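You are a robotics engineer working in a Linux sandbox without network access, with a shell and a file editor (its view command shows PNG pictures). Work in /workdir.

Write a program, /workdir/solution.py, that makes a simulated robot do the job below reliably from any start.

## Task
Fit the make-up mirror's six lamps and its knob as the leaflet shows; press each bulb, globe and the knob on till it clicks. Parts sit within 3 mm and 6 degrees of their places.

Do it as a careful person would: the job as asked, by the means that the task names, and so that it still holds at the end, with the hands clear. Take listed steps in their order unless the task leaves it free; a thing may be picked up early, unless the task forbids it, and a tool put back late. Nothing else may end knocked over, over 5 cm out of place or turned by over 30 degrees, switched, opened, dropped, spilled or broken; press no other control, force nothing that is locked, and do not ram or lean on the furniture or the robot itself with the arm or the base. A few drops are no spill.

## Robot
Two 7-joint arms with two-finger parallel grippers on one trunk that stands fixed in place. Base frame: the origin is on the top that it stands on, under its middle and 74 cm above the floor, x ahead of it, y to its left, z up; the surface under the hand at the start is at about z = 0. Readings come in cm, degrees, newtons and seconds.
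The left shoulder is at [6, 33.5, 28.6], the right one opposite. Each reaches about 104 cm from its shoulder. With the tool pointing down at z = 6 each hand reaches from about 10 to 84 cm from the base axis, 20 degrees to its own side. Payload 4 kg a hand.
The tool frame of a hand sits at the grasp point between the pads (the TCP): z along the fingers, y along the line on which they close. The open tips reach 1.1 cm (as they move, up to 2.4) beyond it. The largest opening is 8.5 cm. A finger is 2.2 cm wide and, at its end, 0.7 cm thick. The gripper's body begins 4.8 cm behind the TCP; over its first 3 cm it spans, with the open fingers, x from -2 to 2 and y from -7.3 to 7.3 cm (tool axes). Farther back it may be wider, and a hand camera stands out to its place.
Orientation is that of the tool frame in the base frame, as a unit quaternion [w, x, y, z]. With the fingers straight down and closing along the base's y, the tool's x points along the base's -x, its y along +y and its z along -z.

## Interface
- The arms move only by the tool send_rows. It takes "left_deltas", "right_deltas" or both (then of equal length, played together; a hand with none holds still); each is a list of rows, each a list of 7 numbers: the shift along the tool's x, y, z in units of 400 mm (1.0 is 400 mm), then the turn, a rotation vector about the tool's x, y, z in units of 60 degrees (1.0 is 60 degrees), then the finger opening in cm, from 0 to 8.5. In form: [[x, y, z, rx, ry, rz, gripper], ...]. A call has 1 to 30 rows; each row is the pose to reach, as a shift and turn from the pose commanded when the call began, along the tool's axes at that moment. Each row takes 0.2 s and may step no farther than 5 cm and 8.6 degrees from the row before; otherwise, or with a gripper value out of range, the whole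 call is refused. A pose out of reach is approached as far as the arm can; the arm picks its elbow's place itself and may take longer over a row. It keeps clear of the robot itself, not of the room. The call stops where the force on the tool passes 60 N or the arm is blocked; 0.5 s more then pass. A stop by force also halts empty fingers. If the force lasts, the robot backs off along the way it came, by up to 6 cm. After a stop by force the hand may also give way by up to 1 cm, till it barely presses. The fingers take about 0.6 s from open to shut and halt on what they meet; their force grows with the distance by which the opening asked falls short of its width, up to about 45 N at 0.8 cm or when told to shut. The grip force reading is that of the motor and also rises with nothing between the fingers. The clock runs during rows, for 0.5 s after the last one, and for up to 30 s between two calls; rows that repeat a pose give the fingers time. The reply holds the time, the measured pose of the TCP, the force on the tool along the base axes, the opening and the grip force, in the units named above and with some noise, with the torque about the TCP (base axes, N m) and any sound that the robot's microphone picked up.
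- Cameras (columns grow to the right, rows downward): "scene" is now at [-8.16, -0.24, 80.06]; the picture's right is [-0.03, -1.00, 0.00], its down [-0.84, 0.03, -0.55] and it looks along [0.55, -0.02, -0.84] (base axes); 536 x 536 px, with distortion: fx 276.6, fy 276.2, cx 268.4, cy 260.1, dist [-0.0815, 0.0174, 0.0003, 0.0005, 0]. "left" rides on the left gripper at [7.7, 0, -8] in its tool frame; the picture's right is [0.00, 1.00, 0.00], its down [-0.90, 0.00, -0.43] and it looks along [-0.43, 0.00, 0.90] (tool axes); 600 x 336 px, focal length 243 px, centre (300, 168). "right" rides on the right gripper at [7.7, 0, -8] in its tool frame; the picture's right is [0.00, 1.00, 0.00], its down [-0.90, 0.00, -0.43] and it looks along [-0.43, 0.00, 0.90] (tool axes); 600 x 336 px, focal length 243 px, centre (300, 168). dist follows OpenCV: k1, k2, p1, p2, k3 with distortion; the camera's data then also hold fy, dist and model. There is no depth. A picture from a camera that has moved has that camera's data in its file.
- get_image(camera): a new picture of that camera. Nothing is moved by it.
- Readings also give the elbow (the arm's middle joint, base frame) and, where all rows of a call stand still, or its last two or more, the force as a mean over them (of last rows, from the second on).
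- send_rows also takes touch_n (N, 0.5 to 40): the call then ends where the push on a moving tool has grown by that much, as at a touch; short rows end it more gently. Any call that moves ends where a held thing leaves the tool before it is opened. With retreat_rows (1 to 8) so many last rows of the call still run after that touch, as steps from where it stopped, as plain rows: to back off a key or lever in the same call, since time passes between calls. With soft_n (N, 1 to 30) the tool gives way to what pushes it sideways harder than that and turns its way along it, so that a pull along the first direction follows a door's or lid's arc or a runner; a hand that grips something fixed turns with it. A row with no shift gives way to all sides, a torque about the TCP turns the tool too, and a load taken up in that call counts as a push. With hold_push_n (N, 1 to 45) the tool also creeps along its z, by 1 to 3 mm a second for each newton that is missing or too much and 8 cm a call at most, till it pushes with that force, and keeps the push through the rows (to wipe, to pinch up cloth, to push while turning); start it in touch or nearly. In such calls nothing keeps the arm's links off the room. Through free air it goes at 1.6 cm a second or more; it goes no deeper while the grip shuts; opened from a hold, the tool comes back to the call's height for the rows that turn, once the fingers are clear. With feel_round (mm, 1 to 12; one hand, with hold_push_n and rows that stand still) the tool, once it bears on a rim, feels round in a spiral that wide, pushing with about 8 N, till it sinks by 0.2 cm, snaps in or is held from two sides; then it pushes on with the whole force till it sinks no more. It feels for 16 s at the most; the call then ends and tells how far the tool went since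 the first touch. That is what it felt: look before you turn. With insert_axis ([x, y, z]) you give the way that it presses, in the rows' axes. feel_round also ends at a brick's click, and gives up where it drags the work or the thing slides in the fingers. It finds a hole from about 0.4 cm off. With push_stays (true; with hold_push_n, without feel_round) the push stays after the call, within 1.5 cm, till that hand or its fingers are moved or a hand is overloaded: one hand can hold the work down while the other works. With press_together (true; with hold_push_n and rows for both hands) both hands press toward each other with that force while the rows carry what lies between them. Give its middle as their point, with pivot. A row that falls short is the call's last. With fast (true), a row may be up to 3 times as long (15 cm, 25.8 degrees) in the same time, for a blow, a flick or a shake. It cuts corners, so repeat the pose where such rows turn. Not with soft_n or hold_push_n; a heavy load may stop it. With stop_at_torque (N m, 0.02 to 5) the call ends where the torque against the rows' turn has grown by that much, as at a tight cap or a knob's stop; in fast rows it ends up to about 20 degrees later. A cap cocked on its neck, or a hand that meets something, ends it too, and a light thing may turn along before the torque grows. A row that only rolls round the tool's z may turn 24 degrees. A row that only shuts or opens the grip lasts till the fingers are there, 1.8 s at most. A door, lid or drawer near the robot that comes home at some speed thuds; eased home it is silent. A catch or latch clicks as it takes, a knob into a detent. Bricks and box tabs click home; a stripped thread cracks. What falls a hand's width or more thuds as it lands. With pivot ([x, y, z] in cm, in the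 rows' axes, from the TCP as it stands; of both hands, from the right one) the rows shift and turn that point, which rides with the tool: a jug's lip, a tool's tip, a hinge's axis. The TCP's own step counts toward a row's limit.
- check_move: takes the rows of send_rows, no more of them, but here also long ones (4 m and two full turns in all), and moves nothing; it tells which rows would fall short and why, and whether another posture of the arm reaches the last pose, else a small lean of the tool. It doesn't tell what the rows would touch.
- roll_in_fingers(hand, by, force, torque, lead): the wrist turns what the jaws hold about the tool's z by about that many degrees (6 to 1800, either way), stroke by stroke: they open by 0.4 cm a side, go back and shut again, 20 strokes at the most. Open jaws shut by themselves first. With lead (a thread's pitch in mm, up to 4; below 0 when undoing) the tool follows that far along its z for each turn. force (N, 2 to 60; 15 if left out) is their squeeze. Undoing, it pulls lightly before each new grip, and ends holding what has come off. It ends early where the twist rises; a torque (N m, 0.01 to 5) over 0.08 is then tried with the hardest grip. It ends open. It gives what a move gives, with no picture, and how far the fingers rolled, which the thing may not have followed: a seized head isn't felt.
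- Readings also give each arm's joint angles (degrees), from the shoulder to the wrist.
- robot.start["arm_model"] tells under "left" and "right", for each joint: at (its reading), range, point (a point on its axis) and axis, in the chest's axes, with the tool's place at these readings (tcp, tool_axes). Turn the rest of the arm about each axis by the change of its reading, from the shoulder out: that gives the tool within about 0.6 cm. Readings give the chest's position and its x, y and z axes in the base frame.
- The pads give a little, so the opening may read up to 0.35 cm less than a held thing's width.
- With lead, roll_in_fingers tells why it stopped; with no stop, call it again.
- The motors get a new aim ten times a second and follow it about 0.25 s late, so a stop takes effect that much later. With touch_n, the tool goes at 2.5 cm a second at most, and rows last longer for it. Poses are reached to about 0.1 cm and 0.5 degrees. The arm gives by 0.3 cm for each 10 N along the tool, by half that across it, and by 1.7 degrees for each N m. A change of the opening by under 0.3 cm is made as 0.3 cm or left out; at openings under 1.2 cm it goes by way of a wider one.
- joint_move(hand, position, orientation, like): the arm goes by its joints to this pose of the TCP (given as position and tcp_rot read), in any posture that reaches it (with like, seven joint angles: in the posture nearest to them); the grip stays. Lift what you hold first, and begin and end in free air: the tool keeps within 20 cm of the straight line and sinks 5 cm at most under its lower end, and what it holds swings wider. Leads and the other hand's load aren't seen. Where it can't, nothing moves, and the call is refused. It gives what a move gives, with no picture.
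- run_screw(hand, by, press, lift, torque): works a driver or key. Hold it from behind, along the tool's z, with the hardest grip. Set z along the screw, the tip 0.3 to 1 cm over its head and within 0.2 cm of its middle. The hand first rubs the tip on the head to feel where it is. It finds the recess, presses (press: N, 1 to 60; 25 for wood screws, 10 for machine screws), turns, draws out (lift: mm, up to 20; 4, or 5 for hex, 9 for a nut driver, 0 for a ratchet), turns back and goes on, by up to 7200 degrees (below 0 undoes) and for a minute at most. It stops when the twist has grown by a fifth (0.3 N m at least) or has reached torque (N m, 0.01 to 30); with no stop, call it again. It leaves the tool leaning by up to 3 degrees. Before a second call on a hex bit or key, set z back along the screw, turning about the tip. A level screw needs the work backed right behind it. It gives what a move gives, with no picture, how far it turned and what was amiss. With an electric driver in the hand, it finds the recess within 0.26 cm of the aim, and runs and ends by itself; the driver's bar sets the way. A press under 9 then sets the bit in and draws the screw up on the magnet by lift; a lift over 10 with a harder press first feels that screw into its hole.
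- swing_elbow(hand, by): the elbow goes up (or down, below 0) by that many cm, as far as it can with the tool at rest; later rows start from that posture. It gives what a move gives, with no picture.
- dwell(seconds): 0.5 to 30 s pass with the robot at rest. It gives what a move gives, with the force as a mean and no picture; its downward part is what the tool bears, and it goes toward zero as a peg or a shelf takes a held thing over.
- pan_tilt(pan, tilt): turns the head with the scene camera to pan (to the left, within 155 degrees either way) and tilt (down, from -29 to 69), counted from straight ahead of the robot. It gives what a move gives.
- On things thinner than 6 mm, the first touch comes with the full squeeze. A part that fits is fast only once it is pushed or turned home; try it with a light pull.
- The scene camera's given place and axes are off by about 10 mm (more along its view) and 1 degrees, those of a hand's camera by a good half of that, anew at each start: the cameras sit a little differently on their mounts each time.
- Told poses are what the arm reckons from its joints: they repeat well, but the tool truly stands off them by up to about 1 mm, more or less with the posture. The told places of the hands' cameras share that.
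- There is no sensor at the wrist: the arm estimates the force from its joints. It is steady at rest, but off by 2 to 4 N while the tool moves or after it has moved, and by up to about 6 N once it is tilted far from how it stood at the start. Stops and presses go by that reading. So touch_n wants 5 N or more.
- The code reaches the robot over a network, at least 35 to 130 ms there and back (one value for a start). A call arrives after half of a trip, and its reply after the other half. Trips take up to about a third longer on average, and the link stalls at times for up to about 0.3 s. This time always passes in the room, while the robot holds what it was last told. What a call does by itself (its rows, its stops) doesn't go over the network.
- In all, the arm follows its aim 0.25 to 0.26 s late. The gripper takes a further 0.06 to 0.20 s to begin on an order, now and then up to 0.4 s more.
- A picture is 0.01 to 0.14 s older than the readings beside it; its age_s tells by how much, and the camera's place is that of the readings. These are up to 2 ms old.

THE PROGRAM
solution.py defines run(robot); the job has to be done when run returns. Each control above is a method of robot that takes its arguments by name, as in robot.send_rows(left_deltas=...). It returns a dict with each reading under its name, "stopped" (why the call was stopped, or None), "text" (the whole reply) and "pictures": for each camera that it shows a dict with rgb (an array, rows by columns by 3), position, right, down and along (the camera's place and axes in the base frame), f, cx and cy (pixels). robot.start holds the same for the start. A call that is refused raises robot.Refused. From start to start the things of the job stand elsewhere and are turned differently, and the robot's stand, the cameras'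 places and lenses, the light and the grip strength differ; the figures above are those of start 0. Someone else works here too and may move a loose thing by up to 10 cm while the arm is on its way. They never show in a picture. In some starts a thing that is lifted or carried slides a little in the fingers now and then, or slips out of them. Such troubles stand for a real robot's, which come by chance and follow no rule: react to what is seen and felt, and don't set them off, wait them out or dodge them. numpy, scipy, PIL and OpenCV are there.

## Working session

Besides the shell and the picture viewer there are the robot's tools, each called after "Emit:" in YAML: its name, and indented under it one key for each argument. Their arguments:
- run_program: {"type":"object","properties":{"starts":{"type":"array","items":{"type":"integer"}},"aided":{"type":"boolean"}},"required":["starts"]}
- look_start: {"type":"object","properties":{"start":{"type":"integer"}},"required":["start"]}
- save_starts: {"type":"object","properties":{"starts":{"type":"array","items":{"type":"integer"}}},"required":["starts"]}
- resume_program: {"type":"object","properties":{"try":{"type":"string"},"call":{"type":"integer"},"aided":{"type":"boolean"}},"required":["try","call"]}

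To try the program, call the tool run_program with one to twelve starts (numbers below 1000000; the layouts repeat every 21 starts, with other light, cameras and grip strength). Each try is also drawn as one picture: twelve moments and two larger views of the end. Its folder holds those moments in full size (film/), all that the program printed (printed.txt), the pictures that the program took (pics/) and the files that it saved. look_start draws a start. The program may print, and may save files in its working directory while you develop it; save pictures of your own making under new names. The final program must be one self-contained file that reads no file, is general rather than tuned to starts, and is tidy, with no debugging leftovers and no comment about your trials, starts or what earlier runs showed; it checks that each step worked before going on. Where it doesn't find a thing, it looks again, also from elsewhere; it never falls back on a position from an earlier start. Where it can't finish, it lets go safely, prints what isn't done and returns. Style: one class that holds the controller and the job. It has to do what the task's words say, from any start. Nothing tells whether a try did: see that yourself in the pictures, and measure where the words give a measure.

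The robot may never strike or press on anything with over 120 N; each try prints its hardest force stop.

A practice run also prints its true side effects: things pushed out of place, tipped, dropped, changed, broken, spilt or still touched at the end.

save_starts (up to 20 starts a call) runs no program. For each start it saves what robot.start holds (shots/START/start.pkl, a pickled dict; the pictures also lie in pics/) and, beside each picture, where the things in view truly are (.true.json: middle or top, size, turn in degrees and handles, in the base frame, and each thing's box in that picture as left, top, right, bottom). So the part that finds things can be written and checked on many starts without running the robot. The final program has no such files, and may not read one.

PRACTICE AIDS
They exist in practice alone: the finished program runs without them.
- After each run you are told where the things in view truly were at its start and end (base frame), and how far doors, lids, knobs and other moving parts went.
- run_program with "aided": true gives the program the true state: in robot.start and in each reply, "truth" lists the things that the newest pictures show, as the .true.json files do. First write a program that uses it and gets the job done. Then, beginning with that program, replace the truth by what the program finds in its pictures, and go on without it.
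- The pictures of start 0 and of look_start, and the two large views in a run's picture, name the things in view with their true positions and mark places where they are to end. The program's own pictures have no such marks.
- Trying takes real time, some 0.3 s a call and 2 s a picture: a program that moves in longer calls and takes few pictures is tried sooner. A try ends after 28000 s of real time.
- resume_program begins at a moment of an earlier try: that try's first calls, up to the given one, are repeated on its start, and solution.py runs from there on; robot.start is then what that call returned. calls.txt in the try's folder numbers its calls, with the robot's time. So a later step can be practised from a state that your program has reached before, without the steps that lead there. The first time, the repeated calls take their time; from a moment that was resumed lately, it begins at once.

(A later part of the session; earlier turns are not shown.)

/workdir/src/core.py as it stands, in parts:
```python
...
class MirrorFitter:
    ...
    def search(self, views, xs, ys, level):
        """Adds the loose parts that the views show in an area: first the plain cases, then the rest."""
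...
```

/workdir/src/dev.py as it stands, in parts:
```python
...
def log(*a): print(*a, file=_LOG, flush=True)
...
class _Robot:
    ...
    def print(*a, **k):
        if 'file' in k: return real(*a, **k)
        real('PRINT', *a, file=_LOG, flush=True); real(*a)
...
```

```bash
cd /workdir && sed -n 800,1200p src/core.py; cat src/dev.py; cat mk.sh; cat st.py; cat cx.py
```

```text
    def roll_bulb(self, hand, part, opening):
        """Rolls a lying bulb by one stroke, where the fingers have met the edges of its blade."""
        start, foot, axis = self.aim[hand], part.pose[:3, 3], part.pose[:3, 2]
        back, forth = (shift(*foot + 0.25 * UP) @ turn(*axis * k) @ shift(*-foot) @ start for k in (-13, 13))
        for width, pose in ((opening, back), (0, forth), (opening, start)):
            self.grip(hand, width)
            self.feel(hand, pose)
        self.grip(hand, 0)

    def place_for(self, hand, poses, costs):
        """Of these poses for the held part, the one that suits the hand best, or None."""
        part = self.held[hand]
        best = self.choose(hand, [Record(pose=pose @ inv(part.grip), opening=part.width + 1.3, width=part.width,
                                         cost=cost) for pose, cost in zip(poses, costs)], self.obstacles())
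        return best and best.pose @ part.grip

    def set_down(self, hand, within=()):
        """Puts the held part on a free spot that the named hands reach too, as handily as the grip allows."""
        part = self.held[hand]
        spots = apply(self.mirror, lattice(range(-12, 13), [*range(-50, -21), *range(22, 51)], [0]))
        spots[:, 2] = self.floor(spots)
        strain = [sum(self.strain(arm, downward(*spot + 12 * UP, 180)) for arm in {hand, *within}) for spot in spots]
        ranks = (3 * np.clip(5.5 - distance(spots + 0.3 * UP, self.obstacles()[1:]), 0, None) + strain
                 + 0.03 * norm(spots - self.aim[hand][:3, 3], axis=1) + 2 * (spots[:, 2] == 0))
        poses, costs = [], []
        for best, yaw, pitch in product(np.argsort(ranks)[:90:30], range(0, 360, 30), range(-60, 61, 6)):
            tool = downward(0, 0, 0, yaw) @ turn(y=pitch)
            pose = tool @ part.grip
            lowest = min(apply(pose, BODIES[part.kind])[:, 2].min(), fingertip(part.width) * tool[2, 2] - 1.2 * abs(tool[2, 0]))
            poses.append(shift(*spots[best] - [*middle(part.kind, pose)[:2], lowest]) @ pose)
            pinch = self.strain(hand, downward(*spots[best] + 3 * UP, heading(pose))) if part.kind == 'bulb' else 0
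            costs.append(ranks[best] + awkwardness(part.kind, pose) + 0.05 * abs(pitch) + min(pinch, 10))
        pose = self.place_for(hand, poses, costs)
        if pose is None:
            raise RuntimeError(f'there is no room to put the {part.kind} down')
        self.travel(hand, pose @ inv(part.grip))
        self.lower_and_leave(hand, pose @ inv(part.grip))
        self.unsure = list({*self.unsure, 'left' if pose[1, 3] > self.mirror[1, 3] else 'right'})

    def lower_and_leave(self, hand, pose):
        """Lowers the held part until it rests, at about this tool pose, and lets go of it."""
        if not self.feel(hand, shift(z=0.8) @ pose):
            self.feel(hand, shift(z=-0.3) @ pose, step=0.15, touch=5)
        self.let_go(hand)
        self.move(hand, self.raised(hand, self.aim[hand]))

    def hand_over(self, giver):
        """Passes a bulb that is pinched by its blade to the other hand, which takes it end on."""
        taker, part, side = OTHER[giver], self.held[giver], SIDE[giver]
        meeting = shift(44, self.mirror[1, 3] + 30 * side, 17) @ turn(x=45 * side) @ turn(z=-90 * side)
        bulb = max((meeting @ turn(z=roll) for roll in (0, 90, 180, 270)),
                   key=lambda pose: (pose @ inv(part.grip))[:3, 2] @ meeting[:3, 0])
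        self.travel(giver, bulb @ inv(part.grip))
        depth = KINDS['bulb'].waist - 1 + fingertip(1.5)
        take = min((meeting @ downward(0, 0, depth, yaw) for yaw in (90, -90)),
                   key=lambda pose: abs(self.posture(taker, pose)[2]))
        self.travel(taker, take @ shift(z=-10), 3.0)
        self.move(taker, take @ shift(z=-3.5))
        if not self.feel(taker, take):
            self.grip(taker, 0)
        if abs(self.width(taker) - 1.52) > 0.25:
            self.grip(taker, 3.0)
            self.move(taker, take @ shift(z=-10))
            raise RuntimeError('the taking hand missed the bulb')
        self.let_go(giver)
        part.width, part.grip = self.width(taker), inv(take) @ bulb
        self.held[taker] = part
        self.move(giver, self.aim[giver] @ shift(z=-7))
        self.park(giver)

    # ------------------------------------------------------------ fitting

    def foot(self, hand):
        """The height of the held part's foot."""
        return (self.tool(hand) @ self.held[hand].grip)[2, 3]

    def follow_slide(self, hand, view):
        """Corrects the grip where the view shows that the held part has slid in the fingers."""
        part, way = self.held[hand], self.tool(hand)[:3, 2]
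        shape, pose, offsets = STANDING[part.kind], self.tool(hand) @ part.grip, np.outer(np.arange(-1.5, 0.7, 0.1), way)
        best = offsets[np.argmax(contrast([view], shape, pose, offsets, 0.15) - 0.05 * norm(offsets, axis=1))]
        seen, score = refine([view], shape, shift(*best) @ pose, np.r_[way, 0, 0, 0][None], 0.15)
        slide = (seen - pose)[:3, 3] @ way
        if score > 0.35 and abs(slide) > 0.3:
            if part.kind == 'bulb':
                raise RuntimeError('the bulb has shifted in the fingers and is taken anew')
            # To the camera, a slide toward the tips looks like one across the pads, which is likelier.
            part.grip = (shift(z=slide) if slide < 0 else shift(0.75 * slide)) @ part.grip

    def seat_offset(self, hand, kind, seat):
        """How far the seat is seen from where it was thought to be, or None where it isn't seen."""
        view = self.look(hand)
        self.follow_slide(hand, view)
        hide(view, apply(self.tool(hand) @ self.held[hand].grip, BODIES[kind]))
        if kind in ('collar', 'bulb'):
            offsets = on_level(view, find_slots(view), SOCKET_TOP) - apply(self.mirror, SOCKETS[seat] + UP * SOCKET_TOP)
            offsets = offsets[norm(offsets, axis=1) < 0.9]
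            return offsets[norm(offsets, axis=1).argmin()] if len(offsets) else None
        if kind == 'globe':
            pose, score = locate([view], STANDING['bulb'], [self.seat('bulb', seat)], 0.75, SLIDE)
            return (pose - self.seat('bulb', seat))[:3, 3] if score > 0.5 else None
        return np.zeros(3)

    def line_up(self, hand, kind, seat):
        """The pose in which the held part is home, from a fresh look at its seat."""
        spins = (0, 180) if kind == 'bulb' else range(0, 360, 15)
        for attempt in range(3):
            home = self.place_for(hand, [self.seat(kind, seat) @ turn(z=spin) for spin in spins], [0] * len(spins))
            if home is None:
                raise RuntimeError(f'the {hand} hand has no room at the seat of the {kind}')
            self.travel(hand, shift(z=3 + attempt) @ home @ inv(self.held[hand].grip) @ shift(-4 - attempt))
            offset = self.seat_offset(hand, kind, seat)
            if offset is not None:
                if norm(offset) > 0.25 and kind != 'globe':
                    self.mirror = shift(*offset) @ self.mirror
                return shift(*offset) @ home
            if attempt == 1:
                self.find_mirror(hand)
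        raise RuntimeError(f'the seat of the {kind} was not seen')

    def insert(self, hand, kind, seat):
        """Lowers the held part into its seat, feeling for the way in where it meets the rim."""
        spec, part = KINDS[kind], self.held[hand]
        inside, above = spec.entry - 0.45, shift(z=spec.entry - spec.home + 0.45)
        for pecks, spiral in ((9, 4), (31, 6)):
            home = self.line_up(hand, kind, seat)
            self.move(hand, self.raised(hand, home @ inv(part.grip)))
            if self.feel(hand, above @ home @ inv(part.grip)):
                continue
            for along, across, twist in PECKS[:pecks if kind == 'bulb' else 1]:
                pose = home @ shift(along, across) @ turn(z=twist) @ inv(part.grip)
                if along or across or twist:
                    self.move(hand, above @ pose)
                self.feel(hand, shift(z=-0.25) @ pose, step=0.15, touch=7)
                if self.foot(hand) > inside and kind != 'bulb':
                    self.send(hand, [self.aim[hand]] * 3, hold_push_n=10, feel_round=spiral)
                if self.foot(hand) < inside:
                    return
        raise RuntimeError(f'the {kind} would not go in')

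    def touch_top(self, hand, kind, place, opening):
        """Sets the fingertips on a part that sits in its seat. Tells how far it stands proud."""
        spec = KINDS[kind]
        pose = shift(*place[:2], spec.home + spec.height + fingertip(opening)) @ self.level(hand)
        self.move(hand, shift(z=max(0, pose[2, 3] + 1.8 - self.aim[hand][2, 3])) @ self.aim[hand], shift(z=1.8) @ pose)
        self.grip(hand, opening)
        if not self.feel(hand, shift(z=0.6) @ pose, touch=6) and not self.feel(hand, shift(z=-0.7) @ pose, 0.15, 5):
            raise RuntimeError(f'the {kind} is not in its seat')
        return self.tool(hand)[2, 3] - pose[2, 3]

    def level(self, hand):
        """The hand's turn about the vertical, with the fingers straight down."""
        return downward(0, 0, 0, np.degrees(np.arctan2(-self.aim[hand][0, 1], self.aim[hand][1, 1])))

    def press(self, hand, limit):
        """Pushes straight down, harder step by step, until there is a click or the force is reached."""
        contact, rest, clicks = self.tool(hand), self.force(hand), self.clicks
        inward = unit((self.shoulder(hand) - contact[:3, 3])[:2])
        for _ in range(10):
            push = self.force(hand) - rest
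            if self.clicks > clicks or push[2] > limit:
                break
            drift = (self.tool(hand) - contact)[:2, 3] - 0.015 * push[:2]
            if not self.send(hand, [shift(*0.1 * inward - 0.7 * drift, -0.45) @ self.aim[hand]] * 2):
                break
        self.move(hand, shift(z=2) @ contact)

    def fit(self, hand, kind, seat):
        """Brings the held part into its seat and presses it home; takes it out again if it won't go."""
        part, clicks = self.held[hand], self.clicks
        try:
            self.insert(hand, kind, seat)
            place = (self.tool(hand) @ part.grip)[:3, 3]
            self.let_go(hand)
        except RuntimeError:
            # A part that slips out right over its seat may well have fallen into it.
            place = self.seat(kind, seat)[:3, 3]
            if self.held[hand] or norm(apply(self.tool(hand), part.grip[:3, 3])[:2] - place[:2]) > 1.2:
                raise
        for _ in range(4):
            proud = self.touch_top(hand, kind, place, 3.1 if kind == 'collar' else 0)
            if kind != 'collar' and self.clicks == clicks:
                self.press(hand, 10 if proud > 0.6 else 47)
            elif proud > 0.3:
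                self.press(hand, 10)
            if proud < 0.3 if kind == 'collar' else self.clicks > clicks:
                self.fitted[kind].add(seat)
                return self.move(hand, self.raised(hand, self.aim[hand]))
        part.pose, part.shape = shift(z=proud) @ self.seat(kind, seat), STANDING[kind]
        grasp = self.plan_grasp(hand, part)
        if grasp:
            self.pick(hand, part, grasp)
        raise RuntimeError(f'the {kind} did not go home')

    # ------------------------------------------------------------ the job

    def open_seats(self, kind):
        """The seats that are ready for such a part and still lack it."""
        ready = {'collar': range(6), 'bulb': self.fitted['collar'], 'globe': self.fitted['bulb'], 'knob': [0]}[kind]
        return [seat for seat in ready if seat not in self.fitted[kind]]

    def route(self, part, seat):
        """The cost of bringing a part to a seat, 500 or more if no hand can, and the hand to pick it up."""
        def effort(hand, point):
            beyond = max(0, -SIDE[hand] * (point[1] - self.mirror[1, 3]))
            if beyond and point[0] < self.mirror[0, 3] - 14:
                return 500
            return min(10 * self.strain(hand, downward(max(point[0], 38), point[1], 15, 180)), 500) + 0.2 * beyond

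        start, goal = part.pose[:3, 3], self.seat(part.kind, seat)[:3, 3]
        passed = part.kind == 'bulb' and not stands(part.pose)
        return min((effort(hand, start) + effort(OTHER[hand] if passed else hand, goal), hand) for hand in SIDE)

    def next_move(self, kind):
        """Shares the parts out among the seats, and fits one of them or makes it easier to take."""
        seats = self.open_seats(kind)
        parts = self.loose(kind)[:len(seats)]
        routes = [[self.route(part, seat) for seat in seats] for part in parts]
        costs = [[cost + 0.002 * norm((part.pose - self.seat(kind, seat))[:2, 3]) ** 2
                  for seat, (cost, _) in zip(seats, row)] for part, row in zip(parts, routes)]
        pairs = [(parts[i], seats[j], *routes[i][j]) for i, j in zip(*linear_sum_assignment(costs))]
        pairs.sort(key=lambda pair: (pair[2] < 8, self.parked(pair[3]), -pair[2]))
        plans = []
        for part, seat, cost, hand in pairs:
            hand = hand if cost < 500 else self.nearer(part)
            grasp = self.plan_grasp(hand, part)
            if grasp:
                plans.append((grasp.cost + 8 * (cost >= 500), hand, part, grasp, seat if cost < 500 else None))
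                if plans[-1][0] < 8:
                    break
        if not plans:
            return self.make_room(pairs[0][0])
        _, hand, part, grasp, seat = min(plans, key=lambda plan: plan[0])
        if not self.pick(hand, part, grasp) or seat is None:
            return self.set_down(hand, SIDE if seat is None else ())
        if not stands(part.pose):
            self.hand_over(hand)
            hand = OTHER[hand]
        self.fit(hand, kind, seat)

    def make_room(self, part):
        """Moves a part that cannot be taken as planned, or else one of its neighbours, to a free spot."""
        hand = self.nearer(part)
        for thing in sorted(self.parts, key=lambda thing: norm((thing.pose - part.pose)[:3, 3]))[:4]:
            grasp = self.plan_grasp(hand, thing)
            if grasp:
                self.pick(hand, thing, grasp)
                return self.set_down(hand)
        raise RuntimeError(f'there is no room to take the {part.kind}')

    def clear_hands(self):
        """Puts down what a hand holds and parks both."""
        for hand in sorted(SIDE, key=lambda hand: self.held[hand] is not None):
            if self.held[hand]:
                self.set_down(hand)
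            self.park(hand)

    def fit_all(self, kind):
        """Fits the parts of one kind. After any trouble the hands are cleared and the table is surveyed anew."""
        spec, searches = KINDS[kind], 0
        self.tallest = max(self.tallest, spec.home + spec.height)
        for _ in range(spec.count + 18):
            if not self.open_seats(kind) or searches > 2:
                return
            try:
                if self.unsure:
                    self.clear_hands()
                    self.take_stock()
                if self.loose(kind):
                    self.next_move(kind)
                else:
                    self.unsure, searches = list(SIDE), searches + 1
            except (RuntimeError, self.robot.Refused) as trouble:
                print('trying again:', trouble)
                self.unsure = list(SIDE)

    def finish(self):
        """Leaves the hands empty and clear, and tells what is and isn't done."""
        try:
            self.clear_hands()
        except (RuntimeError, self.robot.Refused) as trouble:
            print('while clearing the hands:', trouble)
            for hand in SIDE:
                if self.held[hand]:
                    self.lower_and_leave(hand, shift(z=-self.foot(hand)) @ self.aim[hand])
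        missing = {kind: spec.count - len(self.fitted[kind]) for kind, spec in KINDS.items()}
        undone = ', '.join(f'{count} x {kind}' for kind, count in missing.items() if count)
        print(f'not fitted: {undone}' if undone else 'all six lamps and the knob are fitted')

    def run(self):
        try:
            self.clear_hands()
            self.find_mirror('right')
            for hand in ('right', 'left'):
                self.park(OTHER[hand])
                self.calibrate(hand)
            for kind in KINDS:
                self.fit_all(kind)
        except (RuntimeError, self.robot.Refused) as trouble:
            print('giving up:', trouble)
        self.finish()


def run(robot):
    MirrorFitter(robot).run()


# ================================================================ development wrapper
import pickle, time, traceback, functools
np.set_printoptions(precision=2, suppress=True, linewidth=250)
_LOG = open('log.txt', 'w')
_DATA = []
def log(*a): print(*a, file=_LOG, flush=True)
def _mid(kind, pose): return apply(pose, UP * KINDS[kind].height / 2)
def _desc(p): return '%s%s(%.1f,%.1f,%.1f)%.2f' % (p.kind, '' if stands(p.pose) else '/%.0f' % angle(p.pose[:3, 2], UP), *_mid(p.kind, p.pose), p.score)
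def _true(reply, kind, c):
    L = [t for t in (reply.get('truth') or []) if kind in t['name']]
    if not L: return ''
    t = min(L, key=lambda t: norm(np.array(t['centre']) - c))
    return 'TRUE-est %s tilt %s yaw %s' % (np.array(t['centre']) - c, t.get('tilt'), t.get('yaw'))
class _Robot:
    def __init__(s, robot):
        s.r = robot; s.start = robot.start; s.Refused = robot.Refused; s.n = 0; s.m = None; s.last = robot.start; s.pics = 0
    def __getattr__(s, name):
        def call(**k):
            s.n += 1
            try: r = getattr(s.r, name)(**k)
            except s.Refused as e:
                log('#%d REFUSED' % s.n, name, e); raise
            s.last = r
            say = ' | '.join(l for l in r.get('text', '').split('\n') if l and not l.startswith(('left_', 'right_', 'chest', 'head', 't:', 'left joints', 'right joints', 'truth')))
            say = say.replace("the force on the tool changed by as much as was asked; the commanded pose now lies on the row's line, as far along as the tool got", 'TOUCH')[:300]
            if name == 'get_image':
                s.pics += 1; h = k['camera']; m = s.m
                if h in SIDE:
                    p = dict(r['pictures'][h]); p.pop('rgb'); part = m.held[h]
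                    _DATA.append(dict(n=s.n, k=s.pics, hand=h, pic=p, tool=m.tool(h), width=m.width(h), mount=m.mount[h].copy(), truth=r.get('truth'), stack=list(_STACK),
                                      held=part and (part.kind, part.grip.copy()), mirror=m.mirror))
                    log('  #%d pic %d' % (s.n, s.pics), h, *(('HELD', part.kind, 'tool x', m.tool(h)[:3, 0], _true(r, part.kind, _mid(part.kind, m.tool(h) @ part.grip))) if part else ()))
            else:
                h = k.get('hand') or ('left' if 'left_deltas' in k else 'right')
                w, x, y, z = r[h + '_tcp_rot']; R = Rotation.from_quat([x, y, z, w])
                e = ''
                if name == 'send_rows':
                    row = np.array(k[h + '_deltas'][-1]); G = s.m.aim[h] @ shift(*row[:3] * 40) @ turn(*row[3:6] * 60)
                    e = 'n%d err %s %s' % (len(k[h + '_deltas']), np.array(r[h + '_position']) - G[:3, 3], np.round((R * Rotation.from_matrix(G[:3, :3]).inv()).as_rotvec(degrees=True), 1))
                log('  #%d %.1f' % (s.n, r['t']), name if name != 'send_rows' else '', h[0], np.array(r[h + '_position']), e, 'F', np.round(r[h + '_wrist_force']).astype(int), 'w', r[h + '_gripper_width'],
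                    'j', np.round(r[h + '_joint angles']).astype(int)[[2, 5, 6]], {a: b for a, b in k.items() if 'deltas' not in a} or '', say)
            return r
        return call
_STACK = []
def _trace(name):
    f = getattr(MirrorFitter, name)
    @functools.wraps(f)
    def g(self, *a, **k):
        def show(x):
            if isinstance(x, Record): return _desc(x) if hasattr(x, 'kind') else 'grasp(%s open %.1f tilt %.0f cost %.1f)' % (x.pose[:3, 3], x.opening, np.degrees(np.arccos(min(1, -x.pose[2, 2]))), x.cost) if hasattr(x, 'opening') else ''
            if isinstance(x, np.ndarray): return str(x[:3, 3] if x.shape == (4, 4) else x)
            if isinstance(x, tuple): return ' '.join(map(show, x))
            return '%.2f' % x if isinstance(x, float) else str(x)
        log('>' * (len(_STACK) + 1), name, *map(show, a)); _STACK.append(name)
        if name == 'follow_slide': g0 = self.held[a[0]].grip.copy()
        try: r = f(self, *a, **k)
        except Exception as e:
            log('!!', name, repr(e)); raise
        finally: _STACK.pop()
        if name == 'survey': log('   parts', len(self.parts), *map(_desc, self.parts), '\n   trays', *[show(t) for t in self.trays.values()], 'leaflet', *[show(t) for t in self.leaflet.values()])
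        elif name == 'calibrate': log('   mount', self.mount[a[0]][:3, 3], rotation_vector(self.mount[a[0]]), 'mirror', self.mirror[:2, 3], rotation_vector(self.mirror)[2].round(2))
        elif name == 'sight' and r is None: log('   = NOT SEEN')
        elif name == 'follow_slide':
            if norm(g0 - self.held[a[0]].grip) > 1e-6: log('   = SLID', (self.held[a[0]].grip - g0)[:3, 3])
        elif name == 'sight': log('   = moved', (r - a[1].pose)[:2, 3], 'turned %.1f' % norm(rotation_vector(r @ inv(a[1].pose))), _true(self.robot.last, a[1].kind, _mid(a[1].kind, r)))
        elif r is not None: log('   =', name, show(r))
        return r
    setattr(MirrorFitter, name, g)
for _n in TRACED:
    if hasattr(MirrorFitter, _n): _trace(_n)
def run(robot):
    global print
    real = print
    def print(*a, **k):
        if 'file' in k: return real(*a, **k)
        real('PRINT', *a, file=_LOG, flush=True); real(*a)
    r = _Robot(robot); m = r.m = MirrorFitter(r)
    try: m.run()
    except Exception:
        log(traceback.format_exc()); real(traceback.format_exc()[-400:])
    pickle.dump(_DATA, open('data.pkl', 'wb'))
    real('t', m.reading['t'], 'calls', r.n, 'clicks', m.clicks)
#!/bin/bash
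cd /workdir
{ cat src/core.py; echo; echo "TRACED = 'find_mirror calibrate survey sight pick reach_down roll_bulb set_down hand_over seat_offset follow_slide line_up insert touch_top press fit clear_hands make_room'.split()"; cat src/dev.py; } > solution.py
python3 -c "import ast;ast.parse(open('solution.py').read())" && echo built
import sys,re,glob,numpy as np
for d in sorted(glob.glob('runs/%s_start*'%sys.argv[1]),key=lambda d:int(d.split('start')[1])):
    print('==',d)
    for n,l in enumerate(open(d+'/log.txt'),1):
        if 'HELD' in l and 'TRUE' in l:
            v=np.array(re.search(r'TRUE-est \[(.*?)\]',l).group(1).split(),float); t=float(re.search(r'tilt (\S+)',l).group(1))
            if np.abs(v).max()>.2 or t>2: print(n,l.strip()[:150])
        elif re.search('left the tool|thud|crack|feel_round|roll_in|REFUSED|out of reach|other arm|blocked|60 N',l): print(n,re.sub(r'err \[.*?\] \[.*?\]| j \[.*?\]','',l.strip())[:190])
import sys,re,glob
# usage: cx.py run from to   |  cx.py run f k (k-th failure: from the last top-level step on)
d=glob.glob('runs/%s'%sys.argv[1])[0]; L=open(d+'/log.txt').read().split('\n')
def show(a,b):
    for n in range(a,b):
        l=L[n]
        if l.startswith('>> sight') or (l.startswith('!!') and L[n-1].startswith('!!')): continue
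        l=re.sub(r' j \[.*?\]|stops so far.*?N|; the commanded pose.*|np.float64','',l); l=re.sub(r'\s+',' ',l).replace('[ ','[').replace("{'touch_n': ","{t").replace('stopped in row','stop')
        print(n+1,l[:200])
if sys.argv[2]=='f':
    F=[n for n,l in enumerate(L) if l.startswith('PRINT trying')]
    for k in sys.argv[3:]:
        b=F[int(k)]; a=max(n for n in range(b) if L[n].startswith('> pick')); show(a,b); print()
else: show(int(sys.argv[2])-1,int(sys.argv[3]))
```

```bash
cd /workdir && grep -c feel_round runs/018_start*/log.txt; python3 cx.py 018_start31 822 850; echo; python3 cx.py 018_start22 1183 1205
```

```text
runs/018_start13/log.txt:1
runs/018_start14/log.txt:1
runs/018_start15/log.txt:1
runs/018_start16/log.txt:4
runs/018_start17/log.txt:4
runs/018_start18/log.txt:2
runs/018_start19/log.txt:2
runs/018_start2/log.txt:2
runs/018_start20/log.txt:4
runs/018_start22/log.txt:5
runs/018_start24/log.txt:2
runs/018_start31/log.txt:3
822  #492 pic 96 left
823  = moved [-0.03 -0.02] turned 0.0 TRUE-est [-12.97 0.12 -0.02] tilt 0 yaw 90.0
824  #493 762.5 l [57. 32.79 4.67] n2 err [0. -0.01 -0.02] [-0.1 -0.1 0. ] F [2 0 2] w 4.68 
825  #494 764.4 l [57.06 32.78 15.14] n3 err [0.06 -0.02 -0.08] [-0.1 -0.1 0. ] F [1 1 -2] w 4.68 
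826  = pick True
827 > fit left globe 4
828 >> insert left globe 4
829 >>> line_up left globe 4
830  #495 767.3 l [58.08 11.22 15.18] n8 err [0.08 0.04 -0.04] [-0.2 0.1 0.1] F [1 0 -2] w 4.68 
831 >>>> seat_offset left globe 4
832  #496 pic 97 left HELD globe tool x [-0.5 -0.87 0.01] TRUE-est [-14.08 21.68 -10.53] tilt 0 yaw 90.0
833 >>>>> follow_slide left 
834  = seat_offset [0.05 0.12 0. ]
835  = line_up [56.07 7.84 4.2 ]
836  #497 768.3 l [56.11 7.8 15.18] n1 err [0.05 -0.04 -0.04] [0.3 0.2 0.1] F [0 1 -2] w 4.68 
837  #498 771.8 l [56.05 7.78 9.84] n11 err [-0.01 -0.06 0.02] [0.3 0.2 0.1] F [1 2 -1] w 4.68 {t7} 
838  #499 774.1 l [56.11 7.75 9.19] n12 err [0.05 -0.09 1.07] [0.3 0.2 0.1] F [-1 1 -1] w 4.68 {t7} stop 9 (left hand): TOUCH
839  #500 791.7 l [55.59 7.72 8.47] n3 err [-0.47 -0.12 -0.72] [0.5 -0.6 -0.6] F [0 4 11] w 4.68 {'hold_push_n': 10, 'feel_round': 4} the left tool went since the first touch: [-0.47, 0.0, -0.01]
840  #501 793.3 l [55.59 7.72 8.48] n2 err [-0. 0. 0.01] [0. 0.2 -0.1] F [1 2 0] w 5.96 
841 >> touch_top left globe [55.64 7.76 4.3 ] 0
842  #502 794.8 l [55.52 7.69 13.19] n4 err [-0.12 -0.07 -0.64] [0.3 0. -0.3] F [0 0 -3] w 5.96 
843  #503 795.6 l [55.59 7.75 13.8 ] n1 err [-0.05 -0.01 -0.03] [-0.3 0.1 -0.2] F [0 0 -3] w 5.96 
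844  #504 797.5 l [55.58 7.75 13.79] n2 err [-0.04 -0.01 -0.03] [-0.1 0.1 -0.1] F [0 0 -3] w 0.0 
845  #505 798.7 l [55.63 7.76 12.64] n3 err [-0.01 0. 0.01] [-0.2 0.1 -0.2] F [1 2 -1] w 0.0 {t6} 
846  #506 800.8 l [55.63 7.75 12.11] n9 err [-0.01 -0.01 0.78] [-0.2 0.1 -0.2] F [2 2 0] w 0.0 {t5} stop 8 (left hand): TOUCH
847  = touch_top 0.08
848 >> press left 47
849  #507 801.8 l [55.63 7.74 12.1 ] n2 err [0.08 -0.06 0.44] [-0.3 -0.2 -0.3] F [1 2 5] w 0.0 
850  #508 802.7 l [55.63 7.75 12.09] n2 err [0.18 -0.12 0.88] [-0.3 -0.3 -0.3] F [0 3 13] w 0.0 

1183 >> insert left knob 0
1184 >>> line_up left knob 0
1185  #724 1167.7 l [61.29 -4.51 13.79] n16 err [0.07 -0.05 -0.03] [0.1 -0.1 0.1] F [0 -1 0] w 2.59 
1186 >>>> seat_offset left knob 0
1187  #725 pic 153 left HELD knob tool x [-0.83 -0.47 -0.31] 
1188 >>>>> follow_slide left 
1189  = seat_offset [0. 0. 0.]
1190  = line_up [58.36 -6.07 3.2 ]
1191  #726 1169.3 l [57.87 -6.22 13.7 ] n1 err [-0.03 0.1 -0.12] [0. -0. 0.1] F [0 -2 1] w 2.59 
1192  #727 1173.2 l [57.94 -6.36 7.68] n13 err [0.04 -0.04 0.06] [-0.1 -0. 0.1] F [0 -1 0] w 2.59 {t7} 
1193  #728 1175.7 l [58.12 -6.27 6.93] n13 err [0.22 0.05 1.21] [-0.2 -0.2 0.1] F [3 -2 -1] w 2.59 {t7} stop 10 (left hand): TOUCH
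1194  #729 1193.3 l [58.18 -6.29 6.1 ] n3 err [0.28 0.03 -0.83] [0. -0.1 -1.3] F [-4 -1 13] w 2.59 {'hold_push_n': 10, 'feel_round': 4} the left tool went since the first touch: [0.01, -0.04, -0.01]
1195  #730 1195.1 l [58.19 -6.29 6.11] n2 err [0.01 0. 0.01] [0.1 0.1 0. ] F [0 -2 0] w 3.89 
1196 >> touch_top left knob [58.65 -6.05 3.33] 0
1197  #731 1197.4 l [58.71 -5.95 8.31] n5 err [0.06 0.1 -0.87] [0.4 0.3 -0.1] F [0 0 0] w 3.89 
1198  #732 1198.1 l [58.6 -6. 9.21] n1 err [-0.05 0.05 0.03] [-0.2 -0.2 -0.1] F [1 -2 0] w 3.89 
1199  #733 1199.5 l [58.6 -6. 9.21] n2 err [-0.03 0.03 0.02] [-0.1 0. -0.1] F [1 -2 0] w 0.0 
1200  #734 1200.8 l [58.6 -6.07 8. ] n3 err [-0.05 -0.02 0.02] [-0.1 -0. -0.1] F [0 -2 -1] w 0.0 {t6} 
1201  #735 1202.4 l [58.63 -6.09 7.55] n9 err [-0.02 -0.04 0.87] [-0.1 -0. -0.1] F [0 -1 1] w 0.0 {t5} stop 5 (left hand): TOUCH
1202  = touch_top 0.17
1203 >> press left 47
1204  #736 1203.4 l [58.6 -6.06 7.54] n2 err [0.03 -0.07 0.44] [-0.3 -0.3 -0.1] F [0 -1 5] w 0.0 
1205  #737 1204.3 l [58.61 -6.07 7.53] n2 err [0.1 -0.12 0.88] [-0.4 -0.4 -0.1] F [-2 0 12] w 0.0 
```

```bash
cd /workdir && for d in runs/018_start*; do python3 - "$d" <<'E'
import sys,re
L=open(sys.argv[1]+'/log.txt').read().split('\n')
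for n,l in enumerate(L):
    if 'feel_round' in l:
        kind=[x for x in L[:n] if x.startswith('>> insert')][-1].split()[3]
        f=lambda s: re.sub(r'\s+',' ',s)
        p=L[n-1]
        print(sys.argv[1][9:],n+1,kind,'|',f(re.search(r' [lr] (\[.*?\]) n\d+ err (\[.*?\])',p).group(0)),f(re.search(r'F \[.*?\]',p).group(0)),'|',f(re.search(r'err \[.*?\]',l).group(0)),f(l.split('}')[-1])[:110].replace('tool went since the first touch',''))
E
done
```

```text
start13 1031 knob |  l [58.69 4.01 6.86] n13 err [ 0.04 -0.05 1.3 ] F [-1 3 1] | err [-0.06 -0.05 -0.89]  the left : [-0.13, 0.01, -0.93] | stopped in row 3 (left hand): it sank and be
start14 1312 knob |  l [58.63 -5.96 6.8 ] n13 err [ 0.04 -0.04 1.23] F [0 1 0] | err [-0.01 -0.01 -0.83]  the left : [-0.03, 0.03, -0.84] | stopped in row 3 (left hand): it sank and be
start15 803 globe |  l [47. 17.78 9.25] n12 err [ 0. -0.06 1.09] F [0 1 2] | err [ 0. -0.16 -0.73]  the left : [-0.02, -0.1, -0.71] | stopped in row 3 (left hand): it sank and be
start16 728 globe |  r [46.97 -9.82 9.33] n12 err [0.09 0.07 1.15] F [2 2 0] | err [ 0.01 0.27 -0.78]  the right : [-0.06, 0.15, -0.01]
start16 820 globe |  l [55.99 17.78 9.26] n12 err [-0.02 -0.16 1.09] F [1 1 0] | err [ 0.01 -0.2 -0.74]  the left : [0.02, -0.07, -0.73] | stopped in row 3 (left hand): it sank and be
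start16 867 globe |  l [38.01 17.78 9.25] n12 err [-0.02 -0.12 1.07] F [ 3 1 -2] | err [-0.02 -0.09 -0.68]  the left : [-0.01, -0.01, -0.68] | stopped in row 3 (left hand): it sank and b
start16 911 globe |  l [46.92 17.77 9.22] n12 err [ 0.01 -0.06 1.1 ] F [ 2 0 -1] | err [ 0.01 -0.23 -0.75]  the left : [-0.05, -0.17, -0.04]
start17 680 globe |  r [ 46.98 -19.87 9.21] n12 err [0.03 0.06 1.06] F [-1 0 1] | err [ 0.12 0.2 -0.67]  the right : [0.04, 0.15, -0.72] | stopped in row 3 (right hand): it sank and b
start17 725 globe |  r [ 56.14 -19.86 9.28] n12 err [0.06 0.07 1.15] F [0 1 2] | err [ 0.04 0.13 -0.77]  the right : [-0.01, 0.09, -0.74] | stopped in row 3 (right hand): it sank and 
start17 771 globe |  r [ 38.13 -19.77 9.21] n12 err [0.01 0.09 1.04] F [ 0 -2 3] | err [-0.17 0.12 -0.67]  the right : [-0.17, 0.05, -0.01]
start17 952 knob |  l [58.6 -6.16 7.16] n13 err [0.09 0.08 1.25] F [1 0 2] | err [ 0.07 0.18 -0.87]  the left : [-0.04, 0.08, -0.87] | stopped in row 3 (left hand): it sank and be
start18 807 globe |  l [47.27 7.78 9.35] n12 err [ 0.01 -0.02 1.23] F [1 1 2] | err [-0.11 -0.08 -0.82]  the left : [-0.14, -0.05, -0.82] | stopped in row 3 (left hand): it sank and b
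start18 853 globe |  l [38.22 7.84 9.39] n12 err [ 0.04 -0.08 1.24] F [1 1 1] | err [-0.09 -0.11 -0.77]  the left : [-0.14, -0.02, -0.77] | stopped in row 3 (left hand): it sank and b
start19 926 globe |  l [56.19 7.81 9.28] n12 err [0.06 0.01 1.16] F [2 1 1] | err [-0.32 -0.12 -0.8 ]  the left : [-0.29, -0.05, -0.05]
start19 974 knob |  l [58.47 -6.14 6.91] n13 err [0.04 0.05 1.31] F [2 0 4] | err [ 0.07 0.17 -0.92]  the left : [0.02, 0.09, -0.91] | stopped in row 3 (left hand): it sank and bea
start2 795 globe |  l [47.07 7.72 9.3 ] n12 err [-0.02 -0.05 1.13] F [-1 0 1] | err [-0.03 -0.06 -0.74]  the left : [-0.04, -0.02, -0.74] | stopped in row 3 (left hand): it sank and b
start2 929 knob |  l [58.59 -6.02 6.81] n13 err [0.11 0.03 1.19] F [-1 1 1] | err [ 0.06 0.05 -0.8 ]  the left : [-0.06, 0.02, 0.02] | stopped in row 3 (left hand): it sank and bea
start20 1002 globe |  l [56.03 12.79 9.19] n12 err [-0. -0.05 1.09] F [-1 0 1] | err [-0.02 -0.1 -0.69]  the left : [-0.01, -0.04, -0.69] | stopped in row 3 (left hand): it sank and b
start20 1047 globe |  l [38.06 12.87 9.1 ] n12 err [0.03 0.05 1.02] F [-1 1 0] | err [ 0.04 0.04 -0.65]  the left : [0.02, 0.08, -0.07]
start20 1093 globe |  l [47.15 12.93 9.36] n12 err [0.11 0.04 1.23] F [-1 1 1] | err [-0.09 -0.14 -0.85]  the left : [-0.17, -0.19, -0.86] | stopped in row 3 (left hand): it sank and b
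start20 1140 knob |  l [58.58 -0.95 6.7 ] n13 err [0.13 0.1 1.16] F [ 2 -1 -1] | err [ 0.13 0.07 -0.81]  the left : [0.01, 0.01, 0.0]
start22 1008 globe |  l [38.04 7.91 9.26] n12 err [ 0.07 -0.07 1.08] F [ 0 -3 0] | err [ 0.02 -0.35 -0.68]  the left : [-0.06, -0.21, 0.02]
start22 1056 globe |  r [ 56.06 -19.79 9.24] n12 err [0.02 0.05 1.06] F [0 0 1] | err [-0.03 0.07 -0.64]  the right : [-0.08, 0.02, -0.63] | stopped in row 3 (right hand): it sank and 
start22 1101 globe |  r [ 47. -19.75 9.21] n12 err [0. 0.01 1.08] F [1 1 0] | err [-0.03 0.02 -0.7 ]  the right : [-0.02, 0.03, -0.71] | stopped in row 3 (right hand): it sank and 
start22 1147 globe |  r [ 38.04 -19.83 9.21] n12 err [0.01 0.03 1.05] F [0 1 0] | err [-0.09 0.09 -0.7 ]  the right : [-0.09, 0.06, -0.03]
start22 1194 knob |  l [58.12 -6.27 6.93] n13 err [0.22 0.05 1.21] F [ 3 -2 -1] | err [ 0.28 0.03 -0.83]  the left : [0.01, -0.04, -0.01]
start24 767 globe |  r [ 37.98 -19.84 9.25] n12 err [0.06 0.05 1.08] F [0 1 1] | err [ 0.04 0.02 -0.69]  the right : [-0.02, -0.04, 0.01]
start24 861 globe |  l [37.97 8.04 9.42] n12 err [-0. 0.03 1.23] F [ 0 -1 0] | err [ 0.01 -0.2 -0.86]  the left : [0.0, -0.22, -0.88] | stopped in row 3 (left hand): it sank and bea
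start31 839 globe |  l [56.11 7.75 9.19] n12 err [ 0.05 -0.09 1.07] F [-1 1 -1] | err [-0.47 -0.12 -0.72]  the left : [-0.47, 0.0, -0.01]
start31 887 globe |  l [46.69 7.78 9.24] n12 err [ 0.03 -0.04 1.06] F [0 1 0] | err [ 0.05 -0.12 -0.71]  the left : [0.0, -0.07, -0.7] | stopped in row 3 (left hand): it sank and bear
start31 976 knob |  l [58.55 -6.07 6.96] n13 err [-0.05 -0.05 1.43] F [1 2 0] | err [-0.2 0.07 -1.04]  the left : [-0.15, 0.15, -1.03] | stopped in row 3 (left hand): it sank and be
```

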